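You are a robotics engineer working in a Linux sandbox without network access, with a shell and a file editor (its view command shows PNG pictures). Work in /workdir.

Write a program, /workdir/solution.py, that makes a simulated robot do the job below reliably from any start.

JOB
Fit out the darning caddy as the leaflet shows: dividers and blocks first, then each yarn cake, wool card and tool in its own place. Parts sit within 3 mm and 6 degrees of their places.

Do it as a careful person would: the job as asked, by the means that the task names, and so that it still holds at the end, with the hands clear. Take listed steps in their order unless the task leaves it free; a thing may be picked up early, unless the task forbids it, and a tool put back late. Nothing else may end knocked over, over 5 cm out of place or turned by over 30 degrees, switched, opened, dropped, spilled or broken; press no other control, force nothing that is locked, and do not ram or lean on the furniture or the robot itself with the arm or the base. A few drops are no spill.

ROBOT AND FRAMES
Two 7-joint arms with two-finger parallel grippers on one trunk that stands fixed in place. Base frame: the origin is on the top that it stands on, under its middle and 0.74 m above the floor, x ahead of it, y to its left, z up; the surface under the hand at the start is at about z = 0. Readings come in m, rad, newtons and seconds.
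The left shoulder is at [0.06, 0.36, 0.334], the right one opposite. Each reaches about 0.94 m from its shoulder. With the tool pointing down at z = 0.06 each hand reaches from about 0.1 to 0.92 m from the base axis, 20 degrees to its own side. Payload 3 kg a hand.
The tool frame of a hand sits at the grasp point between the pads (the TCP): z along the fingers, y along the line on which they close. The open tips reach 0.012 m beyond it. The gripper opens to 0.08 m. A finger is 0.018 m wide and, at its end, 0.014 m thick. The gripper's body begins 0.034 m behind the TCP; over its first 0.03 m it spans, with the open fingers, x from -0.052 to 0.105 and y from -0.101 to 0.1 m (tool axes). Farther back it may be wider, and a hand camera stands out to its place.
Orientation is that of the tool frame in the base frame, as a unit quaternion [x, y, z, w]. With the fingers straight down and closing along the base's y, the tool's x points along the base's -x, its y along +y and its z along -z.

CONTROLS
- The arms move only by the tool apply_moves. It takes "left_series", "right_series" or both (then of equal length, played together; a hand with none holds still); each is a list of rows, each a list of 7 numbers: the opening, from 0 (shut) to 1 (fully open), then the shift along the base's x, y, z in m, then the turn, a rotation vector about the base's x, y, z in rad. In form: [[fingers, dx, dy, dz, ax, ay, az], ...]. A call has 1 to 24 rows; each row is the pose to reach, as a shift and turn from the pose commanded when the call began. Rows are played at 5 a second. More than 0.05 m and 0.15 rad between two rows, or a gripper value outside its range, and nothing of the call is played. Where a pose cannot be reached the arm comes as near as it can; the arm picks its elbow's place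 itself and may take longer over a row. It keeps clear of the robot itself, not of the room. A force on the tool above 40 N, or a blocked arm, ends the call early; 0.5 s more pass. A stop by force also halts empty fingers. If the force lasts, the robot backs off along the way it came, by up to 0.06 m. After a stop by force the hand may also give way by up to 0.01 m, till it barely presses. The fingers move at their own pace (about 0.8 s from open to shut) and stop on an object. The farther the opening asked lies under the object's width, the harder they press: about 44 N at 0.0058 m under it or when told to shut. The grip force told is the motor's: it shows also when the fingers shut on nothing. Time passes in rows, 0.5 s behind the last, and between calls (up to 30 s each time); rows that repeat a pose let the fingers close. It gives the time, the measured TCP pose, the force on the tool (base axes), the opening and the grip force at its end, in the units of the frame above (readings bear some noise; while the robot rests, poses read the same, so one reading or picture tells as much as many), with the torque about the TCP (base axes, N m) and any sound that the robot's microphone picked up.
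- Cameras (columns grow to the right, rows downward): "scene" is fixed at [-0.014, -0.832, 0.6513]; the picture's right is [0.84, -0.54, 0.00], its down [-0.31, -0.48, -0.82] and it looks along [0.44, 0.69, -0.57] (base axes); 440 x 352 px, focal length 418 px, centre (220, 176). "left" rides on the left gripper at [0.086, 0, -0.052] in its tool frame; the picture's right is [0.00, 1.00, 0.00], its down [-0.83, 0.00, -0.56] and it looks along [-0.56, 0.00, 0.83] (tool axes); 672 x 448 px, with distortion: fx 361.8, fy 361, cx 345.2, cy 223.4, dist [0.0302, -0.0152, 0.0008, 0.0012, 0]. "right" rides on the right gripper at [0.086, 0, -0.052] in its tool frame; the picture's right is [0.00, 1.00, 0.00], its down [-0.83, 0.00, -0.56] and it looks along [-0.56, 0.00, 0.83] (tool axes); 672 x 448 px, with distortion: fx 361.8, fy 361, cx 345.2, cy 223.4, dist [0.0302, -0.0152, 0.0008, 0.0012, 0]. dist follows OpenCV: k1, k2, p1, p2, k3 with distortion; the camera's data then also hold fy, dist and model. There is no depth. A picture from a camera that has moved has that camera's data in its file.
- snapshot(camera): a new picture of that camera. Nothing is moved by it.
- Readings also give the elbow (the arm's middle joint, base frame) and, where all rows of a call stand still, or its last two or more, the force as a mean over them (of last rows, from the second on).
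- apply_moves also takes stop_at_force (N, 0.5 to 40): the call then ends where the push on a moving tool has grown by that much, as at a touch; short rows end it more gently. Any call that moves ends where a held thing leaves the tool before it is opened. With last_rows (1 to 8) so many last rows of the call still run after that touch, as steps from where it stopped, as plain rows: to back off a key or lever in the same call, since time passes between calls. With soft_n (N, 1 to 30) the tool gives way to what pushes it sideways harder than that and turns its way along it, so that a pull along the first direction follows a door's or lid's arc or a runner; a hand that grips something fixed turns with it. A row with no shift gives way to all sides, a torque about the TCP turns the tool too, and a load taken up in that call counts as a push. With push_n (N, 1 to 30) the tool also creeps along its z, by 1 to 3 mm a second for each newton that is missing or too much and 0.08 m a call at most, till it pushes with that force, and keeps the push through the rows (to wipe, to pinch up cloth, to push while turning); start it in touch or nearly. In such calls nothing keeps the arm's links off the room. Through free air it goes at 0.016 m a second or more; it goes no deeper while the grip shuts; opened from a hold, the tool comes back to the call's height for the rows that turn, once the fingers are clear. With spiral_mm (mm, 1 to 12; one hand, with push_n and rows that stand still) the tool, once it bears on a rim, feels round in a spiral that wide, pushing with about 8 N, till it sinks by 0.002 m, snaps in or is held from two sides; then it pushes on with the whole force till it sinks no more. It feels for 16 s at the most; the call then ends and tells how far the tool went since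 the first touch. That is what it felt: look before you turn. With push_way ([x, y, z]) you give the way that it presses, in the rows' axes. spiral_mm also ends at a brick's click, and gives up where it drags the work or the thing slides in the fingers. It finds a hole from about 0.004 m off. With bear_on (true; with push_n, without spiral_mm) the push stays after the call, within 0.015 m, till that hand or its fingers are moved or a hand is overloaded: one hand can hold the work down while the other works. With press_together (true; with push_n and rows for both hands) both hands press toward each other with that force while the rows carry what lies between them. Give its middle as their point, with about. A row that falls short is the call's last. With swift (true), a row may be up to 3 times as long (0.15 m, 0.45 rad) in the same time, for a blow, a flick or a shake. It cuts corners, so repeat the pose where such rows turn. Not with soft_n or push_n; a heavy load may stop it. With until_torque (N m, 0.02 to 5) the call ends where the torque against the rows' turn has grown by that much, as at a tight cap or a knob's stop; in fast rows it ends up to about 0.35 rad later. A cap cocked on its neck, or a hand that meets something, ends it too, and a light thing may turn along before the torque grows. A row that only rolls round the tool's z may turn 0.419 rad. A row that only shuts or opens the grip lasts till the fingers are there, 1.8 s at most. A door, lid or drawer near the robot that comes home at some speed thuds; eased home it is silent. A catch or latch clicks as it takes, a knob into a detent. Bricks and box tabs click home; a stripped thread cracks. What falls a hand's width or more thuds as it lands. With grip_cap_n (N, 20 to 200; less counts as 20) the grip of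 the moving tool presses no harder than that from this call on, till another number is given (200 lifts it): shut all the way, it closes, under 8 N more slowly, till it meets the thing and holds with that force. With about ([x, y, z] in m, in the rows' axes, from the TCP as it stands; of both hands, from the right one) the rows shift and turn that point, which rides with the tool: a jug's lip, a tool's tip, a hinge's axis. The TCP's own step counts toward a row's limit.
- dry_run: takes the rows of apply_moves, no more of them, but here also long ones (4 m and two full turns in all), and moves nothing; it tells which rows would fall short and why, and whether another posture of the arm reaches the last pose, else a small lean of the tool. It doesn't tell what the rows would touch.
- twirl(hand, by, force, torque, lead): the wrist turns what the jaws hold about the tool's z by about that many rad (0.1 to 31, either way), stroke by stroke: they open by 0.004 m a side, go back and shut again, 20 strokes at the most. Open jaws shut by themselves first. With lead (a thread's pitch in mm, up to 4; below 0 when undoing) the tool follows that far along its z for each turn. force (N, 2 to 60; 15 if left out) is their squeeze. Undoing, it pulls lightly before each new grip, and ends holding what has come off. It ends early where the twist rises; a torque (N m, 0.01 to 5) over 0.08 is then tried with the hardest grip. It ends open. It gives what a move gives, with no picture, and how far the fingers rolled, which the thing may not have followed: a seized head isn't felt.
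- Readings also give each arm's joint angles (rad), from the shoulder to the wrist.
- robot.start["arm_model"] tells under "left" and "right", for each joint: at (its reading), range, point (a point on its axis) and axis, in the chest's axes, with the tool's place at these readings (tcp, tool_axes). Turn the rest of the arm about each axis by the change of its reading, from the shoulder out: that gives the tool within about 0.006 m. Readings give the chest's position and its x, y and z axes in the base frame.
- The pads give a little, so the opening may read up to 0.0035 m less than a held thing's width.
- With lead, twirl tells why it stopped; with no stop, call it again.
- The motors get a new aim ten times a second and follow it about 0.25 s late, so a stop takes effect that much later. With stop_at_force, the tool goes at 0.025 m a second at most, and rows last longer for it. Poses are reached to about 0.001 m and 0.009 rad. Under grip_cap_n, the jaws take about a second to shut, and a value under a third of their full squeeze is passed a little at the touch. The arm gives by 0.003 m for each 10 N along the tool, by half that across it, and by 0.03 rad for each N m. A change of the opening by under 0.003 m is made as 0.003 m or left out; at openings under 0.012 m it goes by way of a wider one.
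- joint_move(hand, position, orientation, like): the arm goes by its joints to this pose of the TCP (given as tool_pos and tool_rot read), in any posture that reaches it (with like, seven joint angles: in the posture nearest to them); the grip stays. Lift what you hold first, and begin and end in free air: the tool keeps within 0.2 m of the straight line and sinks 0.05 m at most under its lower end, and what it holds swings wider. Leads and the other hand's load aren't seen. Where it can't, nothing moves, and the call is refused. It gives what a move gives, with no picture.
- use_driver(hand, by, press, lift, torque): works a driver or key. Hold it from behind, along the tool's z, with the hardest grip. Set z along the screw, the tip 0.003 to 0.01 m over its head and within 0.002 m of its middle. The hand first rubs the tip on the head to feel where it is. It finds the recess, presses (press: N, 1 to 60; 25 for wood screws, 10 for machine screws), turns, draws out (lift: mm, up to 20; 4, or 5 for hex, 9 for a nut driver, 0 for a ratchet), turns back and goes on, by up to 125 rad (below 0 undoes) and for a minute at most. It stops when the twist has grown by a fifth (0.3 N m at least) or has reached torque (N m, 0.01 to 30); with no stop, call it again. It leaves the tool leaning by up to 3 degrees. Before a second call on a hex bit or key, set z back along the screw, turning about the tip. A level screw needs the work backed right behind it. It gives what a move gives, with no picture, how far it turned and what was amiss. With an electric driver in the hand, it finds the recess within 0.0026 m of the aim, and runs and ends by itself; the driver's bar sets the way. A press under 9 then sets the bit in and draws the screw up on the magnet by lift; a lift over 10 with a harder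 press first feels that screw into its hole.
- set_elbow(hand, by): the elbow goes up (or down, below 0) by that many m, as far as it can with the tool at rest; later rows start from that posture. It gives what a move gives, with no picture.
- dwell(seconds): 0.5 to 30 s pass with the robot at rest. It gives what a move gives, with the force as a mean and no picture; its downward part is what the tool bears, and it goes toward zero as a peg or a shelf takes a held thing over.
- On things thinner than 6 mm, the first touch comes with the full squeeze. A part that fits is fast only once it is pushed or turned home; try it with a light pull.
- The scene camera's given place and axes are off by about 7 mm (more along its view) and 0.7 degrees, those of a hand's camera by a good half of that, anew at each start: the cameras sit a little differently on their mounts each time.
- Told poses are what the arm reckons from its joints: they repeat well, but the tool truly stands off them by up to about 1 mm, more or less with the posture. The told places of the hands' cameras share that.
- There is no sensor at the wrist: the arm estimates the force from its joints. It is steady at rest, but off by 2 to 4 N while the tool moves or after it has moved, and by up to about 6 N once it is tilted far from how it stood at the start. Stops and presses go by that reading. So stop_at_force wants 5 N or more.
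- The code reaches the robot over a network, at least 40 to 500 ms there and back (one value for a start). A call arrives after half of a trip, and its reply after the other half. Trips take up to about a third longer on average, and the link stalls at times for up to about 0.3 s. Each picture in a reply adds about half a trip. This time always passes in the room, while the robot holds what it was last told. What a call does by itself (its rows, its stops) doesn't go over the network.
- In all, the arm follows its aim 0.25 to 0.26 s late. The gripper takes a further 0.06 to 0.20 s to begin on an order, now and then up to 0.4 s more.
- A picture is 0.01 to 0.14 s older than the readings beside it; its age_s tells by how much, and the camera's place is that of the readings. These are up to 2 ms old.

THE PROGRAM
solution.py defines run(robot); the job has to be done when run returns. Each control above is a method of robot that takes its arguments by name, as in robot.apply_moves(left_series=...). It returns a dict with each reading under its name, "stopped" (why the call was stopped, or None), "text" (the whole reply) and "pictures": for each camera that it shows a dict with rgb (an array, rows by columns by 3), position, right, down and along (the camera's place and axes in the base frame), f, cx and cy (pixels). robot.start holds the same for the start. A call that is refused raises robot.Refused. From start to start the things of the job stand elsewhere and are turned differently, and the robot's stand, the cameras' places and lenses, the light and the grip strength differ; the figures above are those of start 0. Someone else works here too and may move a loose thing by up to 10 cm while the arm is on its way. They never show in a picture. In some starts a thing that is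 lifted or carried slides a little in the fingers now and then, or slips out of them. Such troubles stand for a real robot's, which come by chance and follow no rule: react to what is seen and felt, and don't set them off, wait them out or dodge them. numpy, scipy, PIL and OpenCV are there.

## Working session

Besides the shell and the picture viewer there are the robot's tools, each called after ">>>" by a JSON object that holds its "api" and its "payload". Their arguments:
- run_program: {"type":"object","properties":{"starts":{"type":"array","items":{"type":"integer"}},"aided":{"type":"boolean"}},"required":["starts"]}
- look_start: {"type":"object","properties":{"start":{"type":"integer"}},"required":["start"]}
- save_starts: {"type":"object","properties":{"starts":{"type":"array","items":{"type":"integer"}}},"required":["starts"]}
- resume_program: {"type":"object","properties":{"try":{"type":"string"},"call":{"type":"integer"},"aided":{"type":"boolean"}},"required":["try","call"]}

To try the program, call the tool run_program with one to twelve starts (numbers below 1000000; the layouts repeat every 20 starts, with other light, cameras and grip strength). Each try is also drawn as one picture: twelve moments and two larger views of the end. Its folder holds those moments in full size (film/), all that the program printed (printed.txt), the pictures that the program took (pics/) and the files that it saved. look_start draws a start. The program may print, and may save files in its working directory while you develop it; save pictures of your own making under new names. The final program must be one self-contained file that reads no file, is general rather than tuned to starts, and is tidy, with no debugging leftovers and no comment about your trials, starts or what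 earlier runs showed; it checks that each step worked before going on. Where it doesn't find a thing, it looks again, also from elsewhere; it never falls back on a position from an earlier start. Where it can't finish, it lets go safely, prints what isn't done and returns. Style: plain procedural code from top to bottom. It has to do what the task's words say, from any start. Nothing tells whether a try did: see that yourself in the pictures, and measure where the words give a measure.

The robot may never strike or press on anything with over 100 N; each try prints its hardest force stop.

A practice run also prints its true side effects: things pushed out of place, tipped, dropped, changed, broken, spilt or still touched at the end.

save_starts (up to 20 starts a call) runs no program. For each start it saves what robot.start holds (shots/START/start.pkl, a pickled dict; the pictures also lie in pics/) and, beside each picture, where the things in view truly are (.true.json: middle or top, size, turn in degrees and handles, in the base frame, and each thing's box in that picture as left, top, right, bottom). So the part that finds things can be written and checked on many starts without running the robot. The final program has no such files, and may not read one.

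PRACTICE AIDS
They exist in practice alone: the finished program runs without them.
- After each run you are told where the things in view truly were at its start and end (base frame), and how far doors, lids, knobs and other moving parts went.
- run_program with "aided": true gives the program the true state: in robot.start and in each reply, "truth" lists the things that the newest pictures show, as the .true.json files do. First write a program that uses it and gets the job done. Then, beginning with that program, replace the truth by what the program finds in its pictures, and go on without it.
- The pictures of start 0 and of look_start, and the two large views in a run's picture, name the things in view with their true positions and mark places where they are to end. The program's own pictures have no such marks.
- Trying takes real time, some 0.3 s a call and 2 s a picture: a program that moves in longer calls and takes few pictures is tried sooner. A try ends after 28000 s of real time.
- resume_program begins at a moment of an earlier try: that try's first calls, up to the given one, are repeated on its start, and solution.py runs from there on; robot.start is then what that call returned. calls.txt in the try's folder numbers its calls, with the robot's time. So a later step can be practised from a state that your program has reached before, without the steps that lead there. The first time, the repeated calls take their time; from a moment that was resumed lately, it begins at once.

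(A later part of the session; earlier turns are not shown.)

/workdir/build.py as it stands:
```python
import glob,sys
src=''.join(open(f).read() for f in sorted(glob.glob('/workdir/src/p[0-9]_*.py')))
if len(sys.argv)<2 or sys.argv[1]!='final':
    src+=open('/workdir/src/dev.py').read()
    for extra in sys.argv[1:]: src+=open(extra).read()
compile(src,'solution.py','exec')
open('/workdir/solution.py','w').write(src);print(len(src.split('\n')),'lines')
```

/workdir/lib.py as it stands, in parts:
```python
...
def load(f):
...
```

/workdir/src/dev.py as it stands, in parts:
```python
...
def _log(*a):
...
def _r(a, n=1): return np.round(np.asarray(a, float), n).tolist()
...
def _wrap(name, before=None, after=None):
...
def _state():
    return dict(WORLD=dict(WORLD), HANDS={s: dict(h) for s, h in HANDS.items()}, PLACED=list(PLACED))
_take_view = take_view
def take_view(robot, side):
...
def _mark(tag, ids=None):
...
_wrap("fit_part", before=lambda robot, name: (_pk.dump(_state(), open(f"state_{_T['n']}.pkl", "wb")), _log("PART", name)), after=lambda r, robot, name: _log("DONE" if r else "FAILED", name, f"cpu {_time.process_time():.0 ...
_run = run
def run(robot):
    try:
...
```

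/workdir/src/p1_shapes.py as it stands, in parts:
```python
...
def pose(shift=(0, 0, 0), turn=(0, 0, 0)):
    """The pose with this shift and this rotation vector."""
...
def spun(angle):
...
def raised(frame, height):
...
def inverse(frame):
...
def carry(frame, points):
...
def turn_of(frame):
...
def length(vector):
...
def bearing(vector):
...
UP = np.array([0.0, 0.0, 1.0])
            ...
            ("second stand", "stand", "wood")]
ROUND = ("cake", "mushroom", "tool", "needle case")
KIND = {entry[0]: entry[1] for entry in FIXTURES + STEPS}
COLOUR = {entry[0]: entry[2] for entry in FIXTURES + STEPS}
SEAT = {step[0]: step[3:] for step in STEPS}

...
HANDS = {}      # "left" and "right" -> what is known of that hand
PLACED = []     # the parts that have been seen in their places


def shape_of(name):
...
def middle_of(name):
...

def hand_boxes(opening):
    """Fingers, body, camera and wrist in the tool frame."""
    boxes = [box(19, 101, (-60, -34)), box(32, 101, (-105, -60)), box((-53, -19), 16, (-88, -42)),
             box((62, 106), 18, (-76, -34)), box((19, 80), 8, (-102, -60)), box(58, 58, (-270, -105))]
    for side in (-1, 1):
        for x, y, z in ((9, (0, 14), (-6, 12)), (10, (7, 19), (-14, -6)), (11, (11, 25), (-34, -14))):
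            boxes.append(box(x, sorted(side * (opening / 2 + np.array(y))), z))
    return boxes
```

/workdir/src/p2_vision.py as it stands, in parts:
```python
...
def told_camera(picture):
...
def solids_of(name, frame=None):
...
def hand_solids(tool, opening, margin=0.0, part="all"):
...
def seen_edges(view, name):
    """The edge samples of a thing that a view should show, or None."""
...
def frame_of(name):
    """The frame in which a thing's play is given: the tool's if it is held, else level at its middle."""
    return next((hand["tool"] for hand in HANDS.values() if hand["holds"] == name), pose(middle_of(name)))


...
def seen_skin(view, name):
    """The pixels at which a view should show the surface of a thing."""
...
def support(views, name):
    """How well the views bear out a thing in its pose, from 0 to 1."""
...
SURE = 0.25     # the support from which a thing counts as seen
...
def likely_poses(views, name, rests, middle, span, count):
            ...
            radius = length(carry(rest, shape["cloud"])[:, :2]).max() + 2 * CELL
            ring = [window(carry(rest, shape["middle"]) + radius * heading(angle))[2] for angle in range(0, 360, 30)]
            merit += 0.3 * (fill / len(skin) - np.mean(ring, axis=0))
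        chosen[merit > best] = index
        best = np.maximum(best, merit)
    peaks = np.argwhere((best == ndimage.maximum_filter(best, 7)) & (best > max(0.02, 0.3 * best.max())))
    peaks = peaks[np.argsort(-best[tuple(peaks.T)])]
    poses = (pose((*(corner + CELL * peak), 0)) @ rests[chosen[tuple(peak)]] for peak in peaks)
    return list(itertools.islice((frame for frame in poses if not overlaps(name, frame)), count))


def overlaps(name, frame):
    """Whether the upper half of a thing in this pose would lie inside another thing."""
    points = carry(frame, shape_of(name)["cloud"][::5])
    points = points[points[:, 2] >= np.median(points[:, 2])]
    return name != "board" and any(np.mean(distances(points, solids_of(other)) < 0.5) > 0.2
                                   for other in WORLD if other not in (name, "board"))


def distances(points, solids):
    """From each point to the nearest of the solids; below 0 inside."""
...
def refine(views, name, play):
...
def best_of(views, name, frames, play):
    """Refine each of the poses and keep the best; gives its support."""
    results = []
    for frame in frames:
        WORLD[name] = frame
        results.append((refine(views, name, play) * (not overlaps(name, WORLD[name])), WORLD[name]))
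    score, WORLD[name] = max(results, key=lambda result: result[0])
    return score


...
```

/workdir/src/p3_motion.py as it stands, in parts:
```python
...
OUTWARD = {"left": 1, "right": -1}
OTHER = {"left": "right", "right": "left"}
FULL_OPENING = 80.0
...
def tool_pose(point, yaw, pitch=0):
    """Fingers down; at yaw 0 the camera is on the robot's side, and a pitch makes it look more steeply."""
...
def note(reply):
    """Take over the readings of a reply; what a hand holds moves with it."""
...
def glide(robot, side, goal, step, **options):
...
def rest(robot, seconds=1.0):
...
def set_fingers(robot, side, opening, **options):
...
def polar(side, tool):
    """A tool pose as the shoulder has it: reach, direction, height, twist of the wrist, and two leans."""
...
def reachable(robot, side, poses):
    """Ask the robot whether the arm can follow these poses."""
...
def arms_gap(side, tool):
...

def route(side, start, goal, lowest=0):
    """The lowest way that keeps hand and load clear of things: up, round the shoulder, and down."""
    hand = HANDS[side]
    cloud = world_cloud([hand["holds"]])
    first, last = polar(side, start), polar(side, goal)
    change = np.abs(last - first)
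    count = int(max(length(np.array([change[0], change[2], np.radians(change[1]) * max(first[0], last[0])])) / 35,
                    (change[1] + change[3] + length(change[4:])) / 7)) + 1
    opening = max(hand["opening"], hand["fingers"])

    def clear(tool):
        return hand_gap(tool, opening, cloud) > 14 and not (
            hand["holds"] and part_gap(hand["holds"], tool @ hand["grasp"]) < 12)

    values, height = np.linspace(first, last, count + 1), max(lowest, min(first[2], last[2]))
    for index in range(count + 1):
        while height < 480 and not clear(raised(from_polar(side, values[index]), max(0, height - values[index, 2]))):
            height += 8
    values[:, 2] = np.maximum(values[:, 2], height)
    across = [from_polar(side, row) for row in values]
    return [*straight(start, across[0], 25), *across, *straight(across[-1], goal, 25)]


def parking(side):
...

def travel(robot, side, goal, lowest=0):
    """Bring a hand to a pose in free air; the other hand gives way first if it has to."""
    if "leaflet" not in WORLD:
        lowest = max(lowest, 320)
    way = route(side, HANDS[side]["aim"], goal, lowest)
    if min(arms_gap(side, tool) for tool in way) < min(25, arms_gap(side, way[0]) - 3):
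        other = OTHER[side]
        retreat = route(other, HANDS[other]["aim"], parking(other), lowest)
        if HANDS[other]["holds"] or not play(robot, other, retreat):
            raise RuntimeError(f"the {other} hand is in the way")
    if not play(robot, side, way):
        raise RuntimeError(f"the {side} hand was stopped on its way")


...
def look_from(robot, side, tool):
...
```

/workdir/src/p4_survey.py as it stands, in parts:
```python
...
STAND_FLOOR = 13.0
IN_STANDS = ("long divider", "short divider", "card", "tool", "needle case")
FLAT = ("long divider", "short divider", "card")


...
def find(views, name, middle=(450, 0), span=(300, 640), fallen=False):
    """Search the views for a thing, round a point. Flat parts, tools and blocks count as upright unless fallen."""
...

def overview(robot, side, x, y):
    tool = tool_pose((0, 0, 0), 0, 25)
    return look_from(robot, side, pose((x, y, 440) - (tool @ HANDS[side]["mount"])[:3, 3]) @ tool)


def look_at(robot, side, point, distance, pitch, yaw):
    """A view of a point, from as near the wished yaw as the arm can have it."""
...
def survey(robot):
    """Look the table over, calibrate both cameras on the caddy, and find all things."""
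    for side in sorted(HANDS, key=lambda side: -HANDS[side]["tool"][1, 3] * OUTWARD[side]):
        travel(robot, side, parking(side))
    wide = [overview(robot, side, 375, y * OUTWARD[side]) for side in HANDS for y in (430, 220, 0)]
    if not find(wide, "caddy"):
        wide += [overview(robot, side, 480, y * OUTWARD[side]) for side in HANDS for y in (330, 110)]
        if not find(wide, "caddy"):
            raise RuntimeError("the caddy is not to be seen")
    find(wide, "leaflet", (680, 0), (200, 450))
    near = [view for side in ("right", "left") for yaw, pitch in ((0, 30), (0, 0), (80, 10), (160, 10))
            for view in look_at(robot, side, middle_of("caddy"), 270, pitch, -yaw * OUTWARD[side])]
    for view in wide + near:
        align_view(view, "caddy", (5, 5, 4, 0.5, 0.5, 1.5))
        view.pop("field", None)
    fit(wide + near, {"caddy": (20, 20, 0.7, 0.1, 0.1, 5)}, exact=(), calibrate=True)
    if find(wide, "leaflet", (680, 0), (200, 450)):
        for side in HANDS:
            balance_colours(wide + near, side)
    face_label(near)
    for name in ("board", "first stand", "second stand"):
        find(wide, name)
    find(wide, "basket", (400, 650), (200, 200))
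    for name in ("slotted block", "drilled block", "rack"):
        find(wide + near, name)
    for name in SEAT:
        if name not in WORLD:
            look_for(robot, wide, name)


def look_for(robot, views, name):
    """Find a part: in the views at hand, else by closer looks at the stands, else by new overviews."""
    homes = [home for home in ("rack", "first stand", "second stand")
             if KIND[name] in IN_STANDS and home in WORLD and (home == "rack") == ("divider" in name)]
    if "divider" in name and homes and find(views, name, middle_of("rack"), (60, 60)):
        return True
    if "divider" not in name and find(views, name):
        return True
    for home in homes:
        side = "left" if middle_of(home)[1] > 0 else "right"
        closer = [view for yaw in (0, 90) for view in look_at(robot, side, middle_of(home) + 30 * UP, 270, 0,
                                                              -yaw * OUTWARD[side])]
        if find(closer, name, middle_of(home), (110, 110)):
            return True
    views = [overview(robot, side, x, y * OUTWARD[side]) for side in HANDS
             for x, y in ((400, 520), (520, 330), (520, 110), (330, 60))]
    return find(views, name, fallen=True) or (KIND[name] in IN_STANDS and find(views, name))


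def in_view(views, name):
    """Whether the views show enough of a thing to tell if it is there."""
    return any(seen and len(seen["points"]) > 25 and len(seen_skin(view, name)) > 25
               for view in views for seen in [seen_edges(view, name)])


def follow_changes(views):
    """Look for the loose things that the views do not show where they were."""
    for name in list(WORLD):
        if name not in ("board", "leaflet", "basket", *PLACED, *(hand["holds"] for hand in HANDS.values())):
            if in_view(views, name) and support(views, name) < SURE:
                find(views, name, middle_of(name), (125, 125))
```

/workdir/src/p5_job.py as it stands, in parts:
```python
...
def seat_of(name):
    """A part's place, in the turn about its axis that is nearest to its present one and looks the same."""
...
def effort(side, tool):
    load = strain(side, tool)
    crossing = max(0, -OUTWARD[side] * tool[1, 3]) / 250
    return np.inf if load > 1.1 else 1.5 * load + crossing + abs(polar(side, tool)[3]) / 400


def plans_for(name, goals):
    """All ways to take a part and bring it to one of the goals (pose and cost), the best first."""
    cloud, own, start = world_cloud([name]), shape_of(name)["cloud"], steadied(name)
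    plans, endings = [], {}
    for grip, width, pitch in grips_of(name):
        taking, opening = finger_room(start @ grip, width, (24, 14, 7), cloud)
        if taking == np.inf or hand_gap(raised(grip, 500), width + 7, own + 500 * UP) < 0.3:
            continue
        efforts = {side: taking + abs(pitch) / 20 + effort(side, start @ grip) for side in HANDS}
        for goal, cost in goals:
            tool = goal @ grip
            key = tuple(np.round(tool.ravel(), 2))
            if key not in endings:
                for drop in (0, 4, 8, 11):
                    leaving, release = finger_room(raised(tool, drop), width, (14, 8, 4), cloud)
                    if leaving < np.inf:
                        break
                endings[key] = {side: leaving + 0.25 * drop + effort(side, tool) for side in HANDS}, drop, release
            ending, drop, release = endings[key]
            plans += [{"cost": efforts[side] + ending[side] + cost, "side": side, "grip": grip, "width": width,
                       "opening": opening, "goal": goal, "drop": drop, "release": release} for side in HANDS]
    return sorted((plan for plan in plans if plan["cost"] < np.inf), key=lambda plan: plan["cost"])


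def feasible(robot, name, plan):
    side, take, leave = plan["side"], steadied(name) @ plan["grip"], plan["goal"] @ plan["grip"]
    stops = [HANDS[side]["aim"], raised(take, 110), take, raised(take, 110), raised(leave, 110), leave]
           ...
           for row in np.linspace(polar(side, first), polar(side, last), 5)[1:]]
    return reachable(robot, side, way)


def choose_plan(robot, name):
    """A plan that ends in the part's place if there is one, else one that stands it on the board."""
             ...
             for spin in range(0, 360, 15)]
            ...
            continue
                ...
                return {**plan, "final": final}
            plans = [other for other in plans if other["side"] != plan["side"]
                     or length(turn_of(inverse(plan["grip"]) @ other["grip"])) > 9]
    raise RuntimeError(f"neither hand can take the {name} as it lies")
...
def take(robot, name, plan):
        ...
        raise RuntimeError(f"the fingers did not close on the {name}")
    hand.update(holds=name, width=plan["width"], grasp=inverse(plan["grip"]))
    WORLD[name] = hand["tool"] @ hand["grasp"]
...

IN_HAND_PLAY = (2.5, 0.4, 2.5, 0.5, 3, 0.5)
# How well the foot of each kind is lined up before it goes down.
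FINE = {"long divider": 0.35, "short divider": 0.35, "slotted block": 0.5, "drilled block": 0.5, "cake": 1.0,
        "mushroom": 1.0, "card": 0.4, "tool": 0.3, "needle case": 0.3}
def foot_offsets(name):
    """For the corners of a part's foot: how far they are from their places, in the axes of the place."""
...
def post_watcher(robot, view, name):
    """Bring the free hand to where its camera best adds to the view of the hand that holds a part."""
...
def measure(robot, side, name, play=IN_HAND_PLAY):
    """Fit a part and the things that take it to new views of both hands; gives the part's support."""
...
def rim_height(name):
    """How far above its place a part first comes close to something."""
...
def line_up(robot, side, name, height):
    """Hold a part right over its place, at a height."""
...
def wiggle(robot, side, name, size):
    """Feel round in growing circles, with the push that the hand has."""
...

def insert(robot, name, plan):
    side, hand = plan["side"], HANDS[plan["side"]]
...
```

```bash
cd /workdir; sed -n 285,330p src/p2_vision.py; cut -c1-400 runs/011_start4/trace.txt | head -40; ls runs/011_start4; cat runs/011_start4/printed.txt | head -40
```

```text
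def align_view(view, name, play):
    """Blame on the view, not on the thing, what keeps the two from agreeing."""
    known, before = dict(WORLD), camera_of(view)
    rough_fit([view], name, play)
    fit([view], {name: play})
    view["error"] = view["error"] @ inverse(before) @ known[name] @ inverse(WORLD[name]) @ before
    WORLD.update(known)


def seen_skin(view, name):
    """The pixels at which a view should show the surface of a thing."""
    skin = shape_of(name)["skin"]
    skin = skin[::1 + len(skin) // 500]
    eye, points = camera_of(view)[:3, 3], carry(WORLD[name], skin[:, :3])
    pixels, depth = project(view, points)
    facing = np.sum(unit(eye - points) * (skin[:, 3:] @ WORLD[name][:3, :3].T), axis=1) > 0.3
    keep = np.flatnonzero(facing & framed(view, pixels) & (depth > 40))
    return pixels[keep[in_sight(eye, points[keep], name, view["hands"])]]


def balance_colours(views, side):
    """Take out a camera's colour cast, going by the paper of the leaflet."""
    views = [view for view in views if view["side"] == side]
    colours = np.vstack([np.zeros((0, 3))] + [sample(view["rgb"], pixels[None])[0] for view in views
                                              for pixels in [seen_skin(view, "leaflet")] if len(pixels)])
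    colours = colours[(colours.max(axis=1) < 250) & (colours.min(axis=1) > 0.65 * colours.max(axis=1) + 10)]
    if len(colours) > 15:
        HANDS[side]["gains"] = 1 / np.median(colours / colours.mean(axis=1, keepdims=True), axis=0)
    for view in views:
        view["colours"].clear()


def support(views, name):
    """How well the views bear out a thing in its pose, from 0 to 1."""
    edges, skin = [np.zeros(8)], [np.zeros(2)]
    for view in views:
        seen, pixels = seen_edges(view, name), seen_skin(view, name)
        if seen and len(pixels):
            evidence = edge_evidence(*edge_profiles(view, name, seen, 3)[1:])[:, 4:9].max(axis=1)
            edges.append(evidence if COLOUR[name] == "wood" else evidence[seen["outline"]])
            skin.append(sample(colour_map(view, COLOUR[name]), pixels[None])[0])
    return np.concatenate(edges).mean() * min(1, 1.3 * np.concatenate(skin).mean())


# ---------------------------------------------------------------- searching
[22 44s]   find caddy True [352.8 24.3 7.8 yaw -0.0 tilt 0.0] 0.68 v 0 6
[22 44s]   find leaflet True [578.4 24.5 1.7 yaw -0.2 tilt 55.1] 0.37 v 0 6
[57 98s]   find leaflet True [580.6 20.9 1.7 yaw 0.0 tilt 55.0] 0.71 v 0 6
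[57 98s]   find board True [387.2 19.4 -0.5 yaw -0.1 tilt 0.1] 0.68 v 0 6
[57 98s]   find first stand True [475.4 -232.5 8.4 yaw -0.0 tilt 0.1] 0.88 v 0 6
[57 98s]   find second stand True [345.8 -222.1 9.3 yaw 0.0 tilt 0.1] 0.87 v 0 6
[57 98s]   find basket True [366.0 634.1 -0.2 yaw 0.1 tilt 0.1] 0.42 v 0 6
[57 98s]   find slotted block True [500.6 70.4 8.7 yaw 0.0 tilt 0.2] 0.94 v 0 14
[57 98s]   find drilled block True [471.6 -7.6 8.8 yaw -89.3 tilt 0.1] 0.94 v 0 14
[57 98s]   find rack True [340.8 310.1 9.1 yaw 0.0 tilt 0.1] 0.80 v 0 14
[57 98s]   find long divider True [378.4 310.3 13.0 yaw -90.0 tilt 0.6] 0.94 v 0 6
[57 98s]   find left short divider True [302.6 310.1 12.9 yaw 90.0 tilt 0.3] 0.88 v 0 6
[57 98s]   find right short divider True [340.3 310.0 12.9 yaw 90.1 tilt 0.4] 0.88 v 0 6
[57 98s]   find teal cake True [418.5 453.8 9.0 yaw -2.5 tilt 0.0] 0.87 v 0 6
[57 98s]   find red cake True [492.8 -86.8 9.0 yaw -91.0 tilt 0.0] 0.86 v 0 6
[57 98s]   find yellow cake True [509.4 271.2 9.0 yaw 90.8 tilt 0.0] 0.94 v 0 6
[57 98s]   find mushroom True [346.0 -412.7 9.0 yaw -2.0 tilt 0.0] 0.75 v 0 6
[57 98s]   find green card True [475.0 -234.9 12.6 yaw 90.2 tilt 2.1] 0.85 v 0 6
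[57 98s]   find pink card True [474.7 -169.7 12.8 yaw -89.5 tilt 1.9] 0.88 v 0 6
[57 98s]   find blue card True [475.4 -300.5 12.7 yaw -89.7 tilt 2.6] 0.91 v 0 6
[57 98s]   find latch hook False   v 0 6
[65 132s]   find latch hook True [582.4 -185.0 12.6 yaw 0.3 tilt 2.7] 0.29 v 14 2
[65 132s]   find crochet hook True [346.7 -153.7 12.7 yaw -1.3 tilt 1.0] 0.57 v 0 6
[65 132s]   find loom pick True [346.5 -287.0 12.7 yaw 0.8 tilt 1.1] 0.84 v 0 6
[65 132s]   find needle case True [345.0 -196.3 12.9 yaw 1.4 tilt 0.7] 0.68 v 0 6
[65 132s] fix [[-0.05, 2.66, 2.32, 0.09, -0.48, -0.22], [6.03, 1.15, 0.38, 0.59, -0.01, 0.17]] [355.8 20.4 8.2 yaw 0.0 tilt 0.1]
[65 132s] PART long divider
[66 132s] PLAN long divider [378.4 310.3 13.0 yaw -90.0 tilt 0.6] left cost 1.6 open 28.0 rel 18.0 drop 0 final True grip [0.0, 0.0, 42.0] pitch 0 take [323.0, -9.0, 55.0, -36.0, 0.0, -0.0] leave [450.0, -49.0, 58.0, 4.0, 0.0, 0.0]
[69 140s]   still long divider True [378.9 311.0 12.9 yaw -90.1 tilt 0.4] v16 s=0.90
[73 147s]   took op 3.5
[73 147s]   rim 30
[79 157s]   watcher [448.0, -141.0, 245.0] [46.0, -0.0, -25.0]
[81 157s]   meas v18 s=0.87 dx=-0.15 dy=[0.22, 0.54] z=[44.0, 44.0] tilt=0.3 F=[1.9, 1.5, -1.8] lag=[-0.1, 0.3, -0.0] op=3.5 cad=[355.7, 20.1, 7.9],-0.03 gr=[-0.5, -0.6, 42.2]
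[85 161s]   meas v20 s=0.86 dx=-0.08 dy=[0.51, 0.85] z=[33.1, 32.2] tilt=0.5 F=[3.0, 1.4, -0.9] lag=[0.4, -0.2, -0.2] op=3.5 cad=[355.6, 20.1, 8.0],-0.01 gr=[-0.3, -0.5, 42.3]
[89 164s]   meas v22 s=0.85 dx=-1.04 dy=[-0.04, -1.38] z=[32.6, 32.7] tilt=0.4 F=[1.7, 0.9, 0.1] lag=[0.1, 0.4, -0.0] op=3.5 cad=[355.5, 20.0, 8.0],-0.01 gr=[0.0, -0.3, 42.8]
[93 167s]   meas v24 s=0.86 dx=0.64 dy=[0.4, 0.34] z=[32.6, 33.5] tilt=0.3 F=[1.5, 1.8, 1.4] lag=[0.3, -0.2, -0.2] op=3.5 cad=[355.5, 19.9, 8.2],-0.02 gr=[0.0, -0.3, 42.5]
[97 170s]   meas v26 s=0.86 dx=-0.31 dy=[0.02, 0.17] z=[33.3, 32.6] tilt=0.3 F=[0.6, 2.9, -0.4] lag=[0.5, -0.2, -0.2] op=3.5 cad=[355.6, 19.8, 8.1],-0.03 gr=[0.0, -0.4, 42.5]
[101 174s]   meas v28 s=0.86 dx=-0.27 dy=[0.09, 0.2] z=[28.2, 27.7] tilt=0.3 F=[1.2, 0.5, -0.3] lag=[0.6, 0.0, 0.6] op=3.5 cad=[355.4, 20.0, 8.2],-0.02 gr=[0.0, -0.2, 42.8]
[105 179s]   meas v30 s=0.76 dx=-0.52 dy=[0.16, -0.11] z=[1.6, -0.5] tilt=0.8 F=[1.5, -0.8, 4.7] lag=[0.6, -0.4, 0.7] op=3.5 cad=[355.7, 20.1, 7.9],0.07 gr=[0.4, -0.3, 42.6]
[106 180s]   wiggle 1.0
calls.txt
film
film.png
pics
printed.txt
solution.py
state_117.pkl
state_173.pkl
state_65.pkl
trace.txt
views.pkl
.py", line 1516, in g
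    r = f(*a, **k)
  File "solution.py", line 1462, in fit_part
    take(robot, name, plan)
    ~~~~^^^^^^^^^^^^^^^^^^^
  File "solution.py", line 1516, in g
    r = f(*a, **k)
  File "solution.py", line 1295, in take
    raise RuntimeError(f"the fingers met something on their way to the {name}")
RuntimeError: the fingers met something on their way to the right short divider
```

```bash
cd /workdir; tail -8 runs/011_start4/calls.txt | cut -c1-400; python3 -c "
import pickle
s=pickle.load(open('shots/0/start.pkl','rb'))
m=s['arm_model']['left']
print(m if not isinstance(m,dict) else {k:v for k,v in m.items()})
"
```

```text
173 252.4 s snapshot
174 254.0 s dry_run
175 254.1 s dry_run
176 258.7 s apply_moves
177 259.6 s apply_moves
178 259.7 s snapshot
179 261.0 s apply_moves
180 262.1 s apply_moves
{'at': [0.30299, 0.37507, 0.13788, 1.73992, -0.05917, 1.03044, 0.46147], 'range': [[-2.86234, 2.86234], [-1.72788, 1.72788], [-2.86234, 2.86234], [0.10472, 3.03687], [-2.86234, 2.86234], [-0.57596, 3.12414], [-3.64774, 2.07694]], 'point': [[0.06, 0.36, 0.0], [0.06, 0.36, 0.0], [0.1705, 0.3255, 0.2941], [0.2397, 0.292, 0.2641], [0.5746, 0.1308, 0.1373], [0.5746, 0.1308, 0.1373], [0.6535, 0.0916, 0.0303]], 'axis': [[0.0, 0.0, -1.0], [0.2983, 0.9545, 0.0], [-0.3497, 0.1093, -0.9305], [0.4175, 0.9073, -0.0503], [-0.7679, 0.3819, 0.5143], [0.4455, 0.8953, 0.0003], [-0.0003, -0.0002, 1.0]], 'slides': [False, False, False, False, False, False, False], 'tcp': [0.6535, 0.0916, -0.0697], 'tool_axes': [[-1.0, 0.0003, -0.0003], [0.0003, 1.0, 0.0002], [0.0003, 0.0002, -1.0]]}
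```

View /workdir/runs/011_start4/film.png

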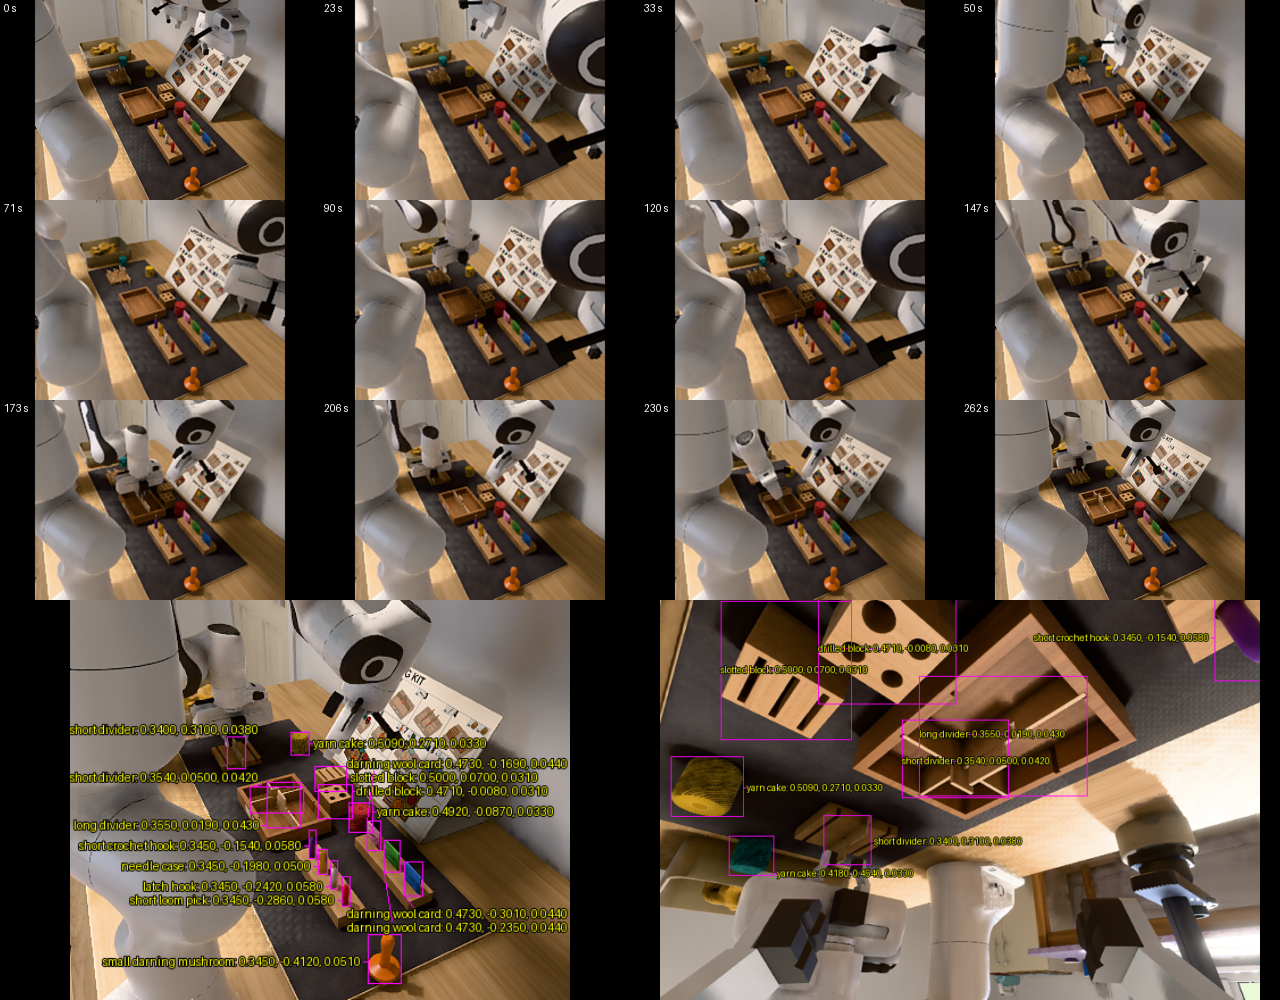

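```bash
cd /workdir; python3 - <<'EOF'
import re
def sub(f,a,b):
    s=open(f).read(); assert s.count(a)==1,(f,a,s.count(a)); open(f,'w').write(s.replace(a,b))
p1,p2,p3,p4,p5=['src/'+n for n in('p1_shapes.py','p2_vision.py','p3_motion.py','p4_survey.py','p5_job.py')]
sub(p1,'''ROUND = ("cake", "mushroom", "tool", "needle case")
''','''ROUND = ("cake", "mushroom", "tool", "needle case")
FLAT = ("long divider", "short divider", "card")
IN_STANDS = (*FLAT, "tool", "needle case")
''')
sub(p1,'''PLACED = []     # the parts that have been seen in their places
''','''PLACED = []     # the parts that have been seen in their places
MISSES = []     # the plans that did not work out
''')
sub(p1,'''def hand_boxes(''','''def homes_of(name):
    """The stands in which a part may wait."""
    return [home for home in ("rack", "first stand", "second stand")
            if KIND[name] in IN_STANDS and home in WORLD and (home == "rack") == ("divider" in name)]


def holder_of(name):
    return next((side for side, hand in HANDS.items() if hand["holds"] == name), None)


def hand_boxes(''')
sub(p4,'''IN_STANDS = ("long divider", "short divider", "card", "tool", "needle case")
FLAT = ("long divider", "short divider", "card")
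''','')
sub(p2,'''(frame for frame in poses if not overlaps(name, frame))''','''(frame for frame in poses if plausible(name, frame))''')
sub(p2,'''def overlaps(name, frame):
    """Whether the upper half of a thing in this pose would lie inside another thing."""
    points = carry(frame, shape_of(name)["cloud"][::5])
    points = points[points[:, 2] >= np.median(points[:, 2])]
    return name != "board" and any(np.mean(distances(points, solids_of(other)) < 0.5) > 0.2
                                   for other in WORLD if other not in (name, "board"))
''','''def plausible(name, frame):
    """The upper half of a thing lies in no other thing, and a slim part stands only where something holds it."""
    if homes_of(name) and frame[2, 2] > 0.9:
        props = [solid for prop in (*homes_of(name), SEAT[name][0]) if prop in WORLD for solid in solids_of(prop)]
        if distances(frame[None, :3, 3], props)[0] > 3:
            return False
    points = carry(frame, shape_of(name)["cloud"][::5])
    points = points[points[:, 2] >= np.median(points[:, 2])]
    return name == "board" or not any(np.mean(distances(points, solids_of(other)) < 0.5) > 0.2
                                      for other in WORLD if other not in (name, "board"))
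''')
sub(p2,'''* (not overlaps(name, WORLD[name])), WORLD[name]))''','''* plausible(name, WORLD[name]), WORLD[name]))''')
sub(p2,'''    return next((hand["tool"] for hand in HANDS.values() if hand["holds"] == name), pose(middle_of(name)))''',
'''    return HANDS[holder_of(name)]["tool"] if holder_of(name) else pose(middle_of(name))''')

s=open(p4).read()
i=s.index('def look_for(')
s=s[:i]+'''def look_for(robot, views, name):
    """Find a part: in the views at hand, else by closer looks at its stands, else by new overviews."""
    if "divider" in name and homes_of(name) and find(views, name, middle_of("rack"), (60, 60)):
        return True
    if "divider" not in name and find(views, name):
        return True
    for home in homes_of(name):
        side = "left" if middle_of(home)[1] > 0 else "right"
        closer = [view for yaw in (0, 90) for view in look_at(robot, side, middle_of(home) + 30 * UP, 270, 0,
                                                              -yaw * OUTWARD[side])]
        if find(closer, name, middle_of(home), (110, 110)):
            return True
    if find(views, name, fallen=True):
        return True
    views = overviews(robot, ((400, 520), (520, 330), (520, 110), (330, 60)))
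    return find(views, name, fallen=True) or (KIND[name] in IN_STANDS and find(views, name))


def in_view(views, name):
    """Whether the views show enough of a thing to tell if it is there."""
    return any(seen and len(seen["points"]) > 25 and len(seen_skin(view, name)) > 25
               for view in views for seen in [seen_edges(view, name)])


def follow_changes(views):
    """Look for the loose things that the views do not show where they were."""
    for name in list(WORLD):
        if name not in ("board", "leaflet", "basket", *PLACED) and not holder_of(name):
            if in_view(views, name) and support(views, name) < SURE:
                find(views, name, middle_of(name), (125, 125))


def look_again(robot, name):
    """After a surprise: look the table over, and find the part that is being worked on afresh."""
    views = overviews(robot)
    if not holder_of(name):
        WORLD.pop(name, None)
    follow_changes(views)
    return name in WORLD or look_for(robot, views, name)
'''
s=s.replace('''def overview(robot, side, x, y):
    tool = tool_pose((0, 0, 0), 0, 25)
    return look_from(robot, side, pose((x, y, 440) - (tool @ HANDS[side]["mount"])[:3, 3]) @ tool)
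''','''def overviews(robot, places=((375, 430), (375, 220), (375, 0))):
    """Views from high up: each empty hand takes them on its own side."""
    tool = tool_pose((0, 0, 0), 0, 25)
    return [look_from(robot, side, pose((x, y * OUTWARD[side], 440) - (tool @ hand["mount"])[:3, 3]) @ tool)
            for side, hand in HANDS.items() if not hand["holds"] for x, y in places]
''')
s=s.replace('''[overview(robot, side, 375, y * OUTWARD[side]) for side in HANDS for y in (430, 220, 0)]''','overviews(robot)')
s=s.replace('''[overview(robot, side, 480, y * OUTWARD[side]) for side in HANDS for y in (330, 110)]''','overviews(robot, ((480, 330), (480, 110)))')
open(p4,'w').write(s)

sub(p3,'''def travel(robot, side, goal, lowest=0):
    """Bring a hand to a pose in free air; the other hand gives way first if it has to."""
    if "leaflet" not in WORLD:
        lowest = max(lowest, 320)
    way = route(side, HANDS[side]["aim"], goal, lowest)
    if min(arms_gap(side, tool) for tool in way) < min(25, arms_gap(side, way[0]) - 3):
        other = OTHER[side]
        retreat = route(other, HANDS[other]["aim"], parking(other), lowest)
        if HANDS[other]["holds"] or not play(robot, other, retreat):
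            raise RuntimeError(f"the {other} hand is in the way")
    if not play(robot, side, way):
''','''def make_way(robot, side, way):
    """Park the other hand if it stands too near to the way that a hand is to take."""
    other = OTHER[side]
    if min(arms_gap(side, tool) for tool in way) < min(25, arms_gap(side, way[0]) - 3):
        if not play(robot, other, route(other, HANDS[other]["aim"], parking(other))):
            raise RuntimeError(f"the {other} hand is in the way")


def travel(robot, side, goal):
    """Bring a hand to a pose in free air."""
    way = route(side, HANDS[side]["aim"], goal)
    make_way(robot, side, way)
    if not play(robot, side, way):
''')
sub(p3,'def route(side, start, goal, lowest=0):','def route(side, start, goal):')
sub(p3,'''    values, height = np.linspace(first, last, count + 1), max(lowest, min(first[2], last[2]))
''','''    values = np.linspace(first, last, count + 1)
    height = max(min(first[2], last[2]), 0 if "leaflet" in WORLD else 320)
''')
sub(p3,'tool @ hand["grasp"]) < 12)','tool @ hand["grasp"]) < 20)')

sub(p5,'''    return np.inf if load > 1.1 else 1.5 * load + crossing + abs(polar(side, tool)[3]) / 400''',
'''    return np.inf if load > 1.1 else max(1.5 * load, 9 * load - 4.5) + crossing + abs(polar(side, tool)[3]) / 400''')
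sub(p5,'''        efforts = {side: taking + abs(pitch) / 20 + effort(side, start @ grip) for side in HANDS}
''','''        efforts = {side: taking + abs(pitch) / 20 + effort(side, start @ grip)
                   + sum(alike(miss, name, side, grip) for miss in MISSES) for side in HANDS}
''')
sub(p5,'''def plans_for(''','''def alike(plan, name, side, grip):
    return plan["name"] == name and plan["side"] == side and length(turn_of(inverse(plan["grip"]) @ grip)) < 9


def plans_for(''')
sub(p5,'''            plans += [{"cost": efforts[side] + ending[side] + cost, "side": side, "grip": grip, "width": width,
                       "opening": opening, "goal": goal, "drop": drop, "release": release} for side in HANDS]''',
'''            plans += [{"cost": efforts[side] + ending[side] + cost, "name": name, "side": side, "grip": grip,
                       "width": width, "opening": opening, "start": start, "goal": goal, "drop": drop,
                       "release": release} for side in HANDS]''')
sub(p5,'''    return reachable(robot, side, way)


def choose_plan''','''    make_way(robot, side, way)
    return reachable(robot, side, way)


def choose_plan''')
sub(p5,'''            plans = [other for other in plans if other["side"] != plan["side"]
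                     or length(turn_of(inverse(plan["grip"]) @ other["grip"])) > 9]''',
'''            plans = [other for other in plans if not alike(other, name, plan["side"], plan["grip"])]''')
sub(p5,'''    hand.update(holds=name, width=plan["width"], grasp=inverse(plan["grip"]))''','''    hand.update(holds=name, width=plan["width"], grasp=inverse(plan["grip"]), plan=plan)''')
s=open(p5).read()
i=s.index('def insert(')
s=s[:i]+'''def check_grasp(view, name):
    """See how a part sits in the fingers, even if it has slid."""
    hand, frame = HANDS[view["side"]], WORLD[name]
    results = []
    for play in (IN_HAND_PLAY, SLIDING_PLAY, SLIDING_PLAY):
        WORLD[name] = frame
        results.append((refine([view], name, play) + 0.08 * (play is IN_HAND_PLAY), WORLD[name]))
    score, best = max(results, key=lambda result: result[0])
    WORLD[name] = best if score > SURE else frame
    hand["grasp"] = inverse(hand["tool"]) @ WORLD[name]


def insert(robot, name, plan):
    side, hand = plan["side"], HANDS[plan["side"]]
    goal = seat_of(name) @ spun(bearing((inverse(seat_of(name)) @ plan["goal"])[:3, 0]) if KIND[name] in ROUND
                                else 180 * (seat_of(name)[:3, 0] @ plan["goal"][:3, 0] < 0))
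    rim = rim_height(name)
    travel(robot, side, raised(goal, rim + 24) @ inverse(hand["grasp"]))
    rest(robot)
    view = take_view(robot, side)
    check_grasp(view, name)
    if refine([view], "caddy", (2, 2, 0.3, 0.05, 0.05, 1)) < SURE:
        raise RuntimeError("the caddy is not where it was")
    glide(robot, side, raised(seat_of(name), rim + 10) @ inverse(hand["grasp"]), 4)
    post_watcher(robot, {**view, "told": hand["tool"] @ hand["mount"],
                         "hands": hand_solids(hand["tool"], hand["opening"], 1.5, "fingers")}, name)
    for _ in range(4):
        line_up(robot, side, name, rim + 3)
        glide(robot, side, raised(hand["aim"], rim - 2.5 - foot_offsets(name)[:, 2].mean()), 0.8)
        for size in (0, 1.0, 1.6):
            if size:
                wiggle(robot, side, name, size)
            rest(robot, 0.5)
            measure(robot, side, name)
            if foot_offsets(name)[:, 2].max() < rim - 1.0:
                break
        else:
            glide(robot, side, raised(hand["aim"], 8), 3)
            continue
        for size in (1.0, 1.6, 0):
            glide(robot, side, raised(hand["aim"], plan["drop"] - foot_offsets(name)[:, 2].mean()), 2, stop_at_force=8)
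            rest(robot, 0.5)
            measure(robot, side, name)
            if foot_offsets(name)[:, 2].mean() < plan["drop"] + 1.5:
                return
            if size:
                glide(robot, side, raised(hand["aim"], -2), 1)
                wiggle(robot, side, name, size)
        glide(robot, side, raised(hand["aim"], rim + 5 - foot_offsets(name)[:, 2].min()), 4)
    raise RuntimeError(f"the {name} does not go into its place")


def set_down(robot, name, goal):
    side = holder_of(name)
    hand = HANDS[side]
    travel(robot, side, raised(goal @ inverse(hand["grasp"]), 35))
    rest(robot)
    check_grasp(take_view(robot, side), name)
    glide(robot, side, raised(goal @ inverse(hand["grasp"]), 22), 4)
    glide(robot, side, raised(hand["aim"], -24), 1.5, stop_at_force=6)


def let_go(robot, side, opening):
    hand = HANDS[side]
    hand["holds"] = None
    set_fingers(robot, side, opening)
    glide(robot, side, raised(hand["aim"], 25), 5)
    glide(robot, side, raised(hand["aim"], 30), 15)
    rest(robot)


def in_place(name):
    error = inverse(seat_of(name)) @ WORLD[name]
    middle = shape_of(name)["middle"]
    return length(carry(error, middle) - middle) < 2.5 and length(turn_of(error)) < 5


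# ---------------------------------------------------------------- the job

def move_part(robot, name):
    """Take a part, unless it is held already, and bring it to its place or stand it up on the board."""
    if not holder_of(name):
        MISSES.append(choose_plan(robot, name))
        take(robot, name, MISSES[-1])
    plan = HANDS[holder_of(name)]["plan"]
    if plan["final"]:
        insert(robot, name, plan)
    else:
        set_down(robot, name, plan["goal"])
    let_go(robot, plan["side"], plan["release"])
    WORLD[name] = seat_of(name) if plan["final"] else plan["goal"]
    if plan["final"]:
        if measure(robot, plan["side"], name, (1, 1, 2, 1.5, 1.5, 1.5)) < SURE:
            raise RuntimeError(f"the {name} is not to be seen in its place")
        if in_place(name):
            PLACED.append(name)


def back_off(robot):
    """Lift both hands clear of whatever they are near; empty fingers that are shut open a little first."""
    for side, hand in HANDS.items():
        if not hand["holds"] and hand["fingers"] == 0:
            set_fingers(robot, side, max(hand["opening"] + 6, 12.5))
        if hand["aim"][2, 3] < 170:
            glide(robot, side, raised(hand["aim"], 55), 6)


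def put_back(robot, name):
    """Return a held part to where it was taken from."""
    plan = HANDS[holder_of(name)]["plan"]
    set_down(robot, name, plan["start"])
    let_go(robot, plan["side"], plan["opening"])


def fit_part(robot, name):
    """Work on one part until it has been seen in its place; tells whether that came about."""
    trouble = name not in WORLD
    for attempt in range(8):
        try:
            if trouble:
                back_off(robot)
                if holder_of(name) and attempt % 3 == 0:
                    put_back(robot, name)
                if not look_again(robot, name):
                    raise RuntimeError(f"the {name} is not to be found")
            trouble = False
            move_part(robot, name)
        except (RuntimeError, robot.Refused) as error:
            print(f"Trouble with the {name}: {error}.")
            trouble = True
        if name in PLACED:
            return True
    return False


def withdraw(robot):
    """Let go of what is still held, and take both hands out of the way."""
    back_off(robot)
    for side, hand in HANDS.items():
        if hand["holds"]:
            put_back(robot, hand["holds"])
    for side in sorted(HANDS, key=lambda side: -HANDS[side]["tool"][1, 3] * OUTWARD[side]):
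        travel(robot, side, parking(side))


def run(robot):
    for state in (WORLD, PLACED, MISSES):
        state.clear()
    HANDS.update({side: {"holds": None, "fix": np.eye(4), "gains": np.ones(3)} for side in OTHER})
    note(robot.start)
    for side, hand in HANDS.items():
        hand.update(aim=hand["tool"], fingers=FULL_OPENING,
                    mount=inverse(hand["tool"]) @ told_camera(robot.start["pictures"][side]))
    try:
        survey(robot)
        for name in SEAT:
            if not fit_part(robot, name):
                break
        withdraw(robot)
    except (RuntimeError, robot.Refused) as error:
        print(f"Stopped: {error}.")
    missing = [name for name in SEAT if name not in PLACED]
    print(f"Not done: {', '.join(missing)}." if missing else "All parts are in their places.")
'''
s=s.replace('''IN_HAND_PLAY = (2.5, 0.4, 2.5, 0.5, 3, 0.5)
''','''IN_HAND_PLAY = (2.5, 0.4, 2.5, 0.5, 3, 0.5)
SLIDING_PLAY = (6, 0.4, 6, 0.5, 10, 0.5)
''')
open(p5,'w').write(s)

d=open('src/dev.py').read()
d=d.replace('''    return dict(WORLD=dict(WORLD),''','''    return dict(MISSES=list(MISSES), WORLD=dict(WORLD),''')
d=d.replace('''_run = run
''','''def _a_grasp(r, view, name):
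    h = HANDS[view["side"]]; d = h["grasp"] @ h["plan"]["grip"]
    _log(f"  grasp v{view['id']} s={support([view], name):.2f} moved {_r(d[:3,3])} {_r(turn_of(d))} op={h['opening']:.1f}"); _mark("grasp " + name, [view["id"]])
_wrap("check_grasp", after=_a_grasp)
_print = print
def print(*a, **k):
    if "file" not in k: _log("PRINT", *a)
    _print(*a, **k)
_run = run
''')
open('src/dev.py','w').write(d)
open('build.py','w').write('''import glob,sys,base64,zlib
src=''.join(open(f).read() for f in sorted(glob.glob('/workdir/src/p[0-9]_*.py')))
if len(sys.argv)<2 or sys.argv[1]!='final':
    src+=open('/workdir/src/dev.py').read()
    for extra in sys.argv[1:]:
        if extra.endswith('.pkl'):
            b=base64.b64encode(zlib.compress(open(extra,'rb').read())).decode()
            src+=f"""
import base64 as _b, zlib as _z
def survey(robot):
    s = _pk.loads(_z.decompress(_b.b64decode("{b}")))
    WORLD.update(s["WORLD"]); HANDS.update(s["HANDS"]); PLACED[:] = s["PLACED"]
_fp = fit_part
def fit_part(robot, name): return name in PLACED or _fp(robot, name)
"""
        else: src+=open(extra).read()
compile(src,'solution.py','exec')
open('/workdir/solution.py','w').write(src);print(len(src.split('\\n')),'lines')
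''')
EOF
python3 build.py; python3 -m pyflakes solution.py 2>&1 | head
```

```text
1665 lines
python3.13: No module named pyflakes
```

>>> {"api": "run_program", "payload": {"starts": [4,2]}}

```text
start 4: the program ran to its end; ended at 1742 s after 1206 calls; force stops 0; side effects: none; picture: runs/012_start4/film.png
truly, at the start (base frame, m): long divider middle [0.378, 0.31, 0.039], turned -90.0 degrees; short divider middle [0.34, 0.31, 0.038], turned -90.0 degrees; short divider middle [0.302, 0.31, 0.038], turned -90.0 degrees; yarn cake middle [0.509, 0.271, 0.033], turned -16.0 degrees; yarn cake middle [0.418, 0.454, 0.033], turned -9.0 degrees; yarn cake middle [0.492, -0.087, 0.033], turned -153.0 degrees; slotted block middle [0.5, 0.07, 0.031], turned -90.0 degrees; drilled block middle [0.471, -0.008, 0.031], turned -179.0 degrees; small darning mushroom middle [0.345, -0.412, 0.051], turned 167.0 degrees; darning wool card middle [0.473, -0.301, 0.044], turned -90.0 degrees; darning wool card middle [0.473, -0.169, 0.044], turned -90.0 degrees; darning wool card middle [0.473, -0.235, 0.044], turned -90.0 degrees; short loom pick middle [0.345, -0.286, 0.058], turned -90.0 degrees; short crochet hook middle [0.345, -0.154, 0.058], turned -90.0 degrees; latch hook middle [0.345, -0.242, 0.058], turned -90.0 degrees; needle case middle [0.345, -0.198, 0.05], turned -90.0 degrees
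truly, at the end (base frame, m): long divider middle [0.356, 0.019, 0.043], turned -90.0 degrees; short divider middle [0.355, -0.011, 0.042], turned -180.0 degrees; short divider middle [0.356, 0.049, 0.042], turned 180.0 degrees; yarn cake middle [0.509, 0.271, 0.033], turned -16.0 degrees; yarn cake middle [0.414, 0.459, 0.033], turned -8.0 degrees; yarn cake middle [0.492, -0.087, 0.033], turned -153.0 degrees; slotted block middle [0.324, 0.079, 0.039], turned -90.0 degrees; drilled block middle [0.323, -0.041, 0.039], turned -90.0 degrees; small darning mushroom middle [0.345, -0.412, 0.051], turned 167.0 degrees; darning wool card middle [0.474, -0.301, 0.044], turned -90.0 degrees; darning wool card middle [0.474, -0.169, 0.044], turned -90.0 degrees; darning wool card middle [0.474, -0.235, 0.044], turned -90.0 degrees; short loom pick middle [0.345, -0.286, 0.058], turned -90.0 degrees; short crochet hook middle [0.345, -0.154, 0.058], turned -90.0 degrees; latch hook middle [0.345, -0.242, 0.058], turned -90.0 degrees; needle case middle [0.345, -0.198, 0.05], turned -90.0 degrees
Trouble with the teal cake: the teal cake does not go into its place.
Trouble with the teal cake: the teal cake does not go into its place.
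Trouble with the teal cake: the teal cake does not go into its place.
Trouble with the teal cake: the teal cake does not go into its place.
Trouble with the teal cake: the teal cake does not go into its place.
Trouble with the teal cake: the teal cake does not go into its place.
Trouble with the teal cake: the teal cake does not go into its place.
Trouble with the teal cake: the teal cake does not go into its place.
Not done: teal cake, red cake, yellow cake, mushroom, green card, pink card, blue card, latch hook, crochet hook, loom pick, needle case.

start 2: the program ran to its end; ended at 2184 s after 1421 calls; force stops 0; side effects: none; picture: runs/012_start2/film.png
truly, at the start (base frame, m): long divider middle [0.328, 0.26, 0.039], turned -90.0 degrees; short divider middle [0.29, 0.26, 0.038], turned -90.0 degrees; yarn cake middle [0.484, 0.305, 0.033], turned 158.0 degrees; yarn cake middle [0.49, 0.381, 0.033], turned -18.0 degrees; yarn cake middle [0.41, 0.143, 0.033], turned -112.0 degrees; slotted block middle [0.422, 0.056, 0.031], turned -83.0 degrees; drilled block middle [0.452, -0.127, 0.031], turned -144.0 degrees; small darning mushroom middle [0.382, -0.438, 0.051], turned 100.0 degrees; darning wool card middle [0.423, -0.351, 0.044], turned -90.0 degrees; darning wool card middle [0.423, -0.219, 0.044], turned -90.0 degrees; darning wool card middle [0.423, -0.285, 0.044], turned -90.0 degrees; short loom pick middle [0.295, -0.336, 0.058], turned -90.0 degrees; short crochet hook middle [0.295, -0.204, 0.058], turned -90.0 degrees; latch hook middle [0.295, -0.292, 0.058], turned -90.0 degrees; needle case middle [0.295, -0.248, 0.05], turned -90.0 degrees; caddy leaflet middle [0.632, -0.001, 0.133], turned -90.0 degrees
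truly, at the end (base frame, m): long divider middle [0.305, -0.032, 0.043], turned -90.0 degrees; short divider middle [0.304, -0.002, 0.042], turned 0.0 degrees; short divider middle [0.305, -0.062, 0.042], turned 0.0 degrees; yarn cake middle [0.478, 0.314, 0.033], turned 153.0 degrees; yarn cake middle [0.336, -0.032, 0.041], turned -147.0 degrees; yarn cake middle [0.337, -0.091, 0.041], turned -60.0 degrees; slotted block middle [0.273, 0.028, 0.039], turned -90.0 degrees; drilled block middle [0.273, -0.092, 0.039], turned -90.0 degrees; small darning mushroom middle [0.382, -0.438, 0.051], turned 100.0 degrees; darning wool card middle [0.423, -0.351, 0.044], turned -90.0 degrees; darning wool card middle [0.423, -0.219, 0.044], turned -90.0 degrees; darning wool card middle [0.423, -0.285, 0.044], turned -90.0 degrees; short loom pick middle [0.295, -0.336, 0.058], turned -90.0 degrees; short crochet hook middle [0.295, -0.204, 0.058], turned -90.0 degrees; latch hook middle [0.295, -0.292, 0.058], turned -90.0 degrees; needle case middle [0.295, -0.248, 0.05], turned -90.0 degrees
Trouble with the teal cake: the teal cake does not go into its place.
Trouble with the yellow cake: the yellow cake does not go into its place.
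Trouble with the yellow cake: the yellow cake does not go into its place.
Trouble with the yellow cake: the yellow cake does not go into its place.
Trouble with the yellow cake: the yellow cake does not go into its place.
Trouble with the yellow cake: the yellow cake does not go into its place.
Trouble with the yellow cake: the yellow cake does not go into its place.
Trouble with the yellow cake: the yellow cake does not go into its place.
Trouble with the yellow cake: the yellow cake does not go into its place.
Not done: yellow cake, mushroom, green card, pink card, blue card, latch hook, crochet hook, loom pick, needle case.
```

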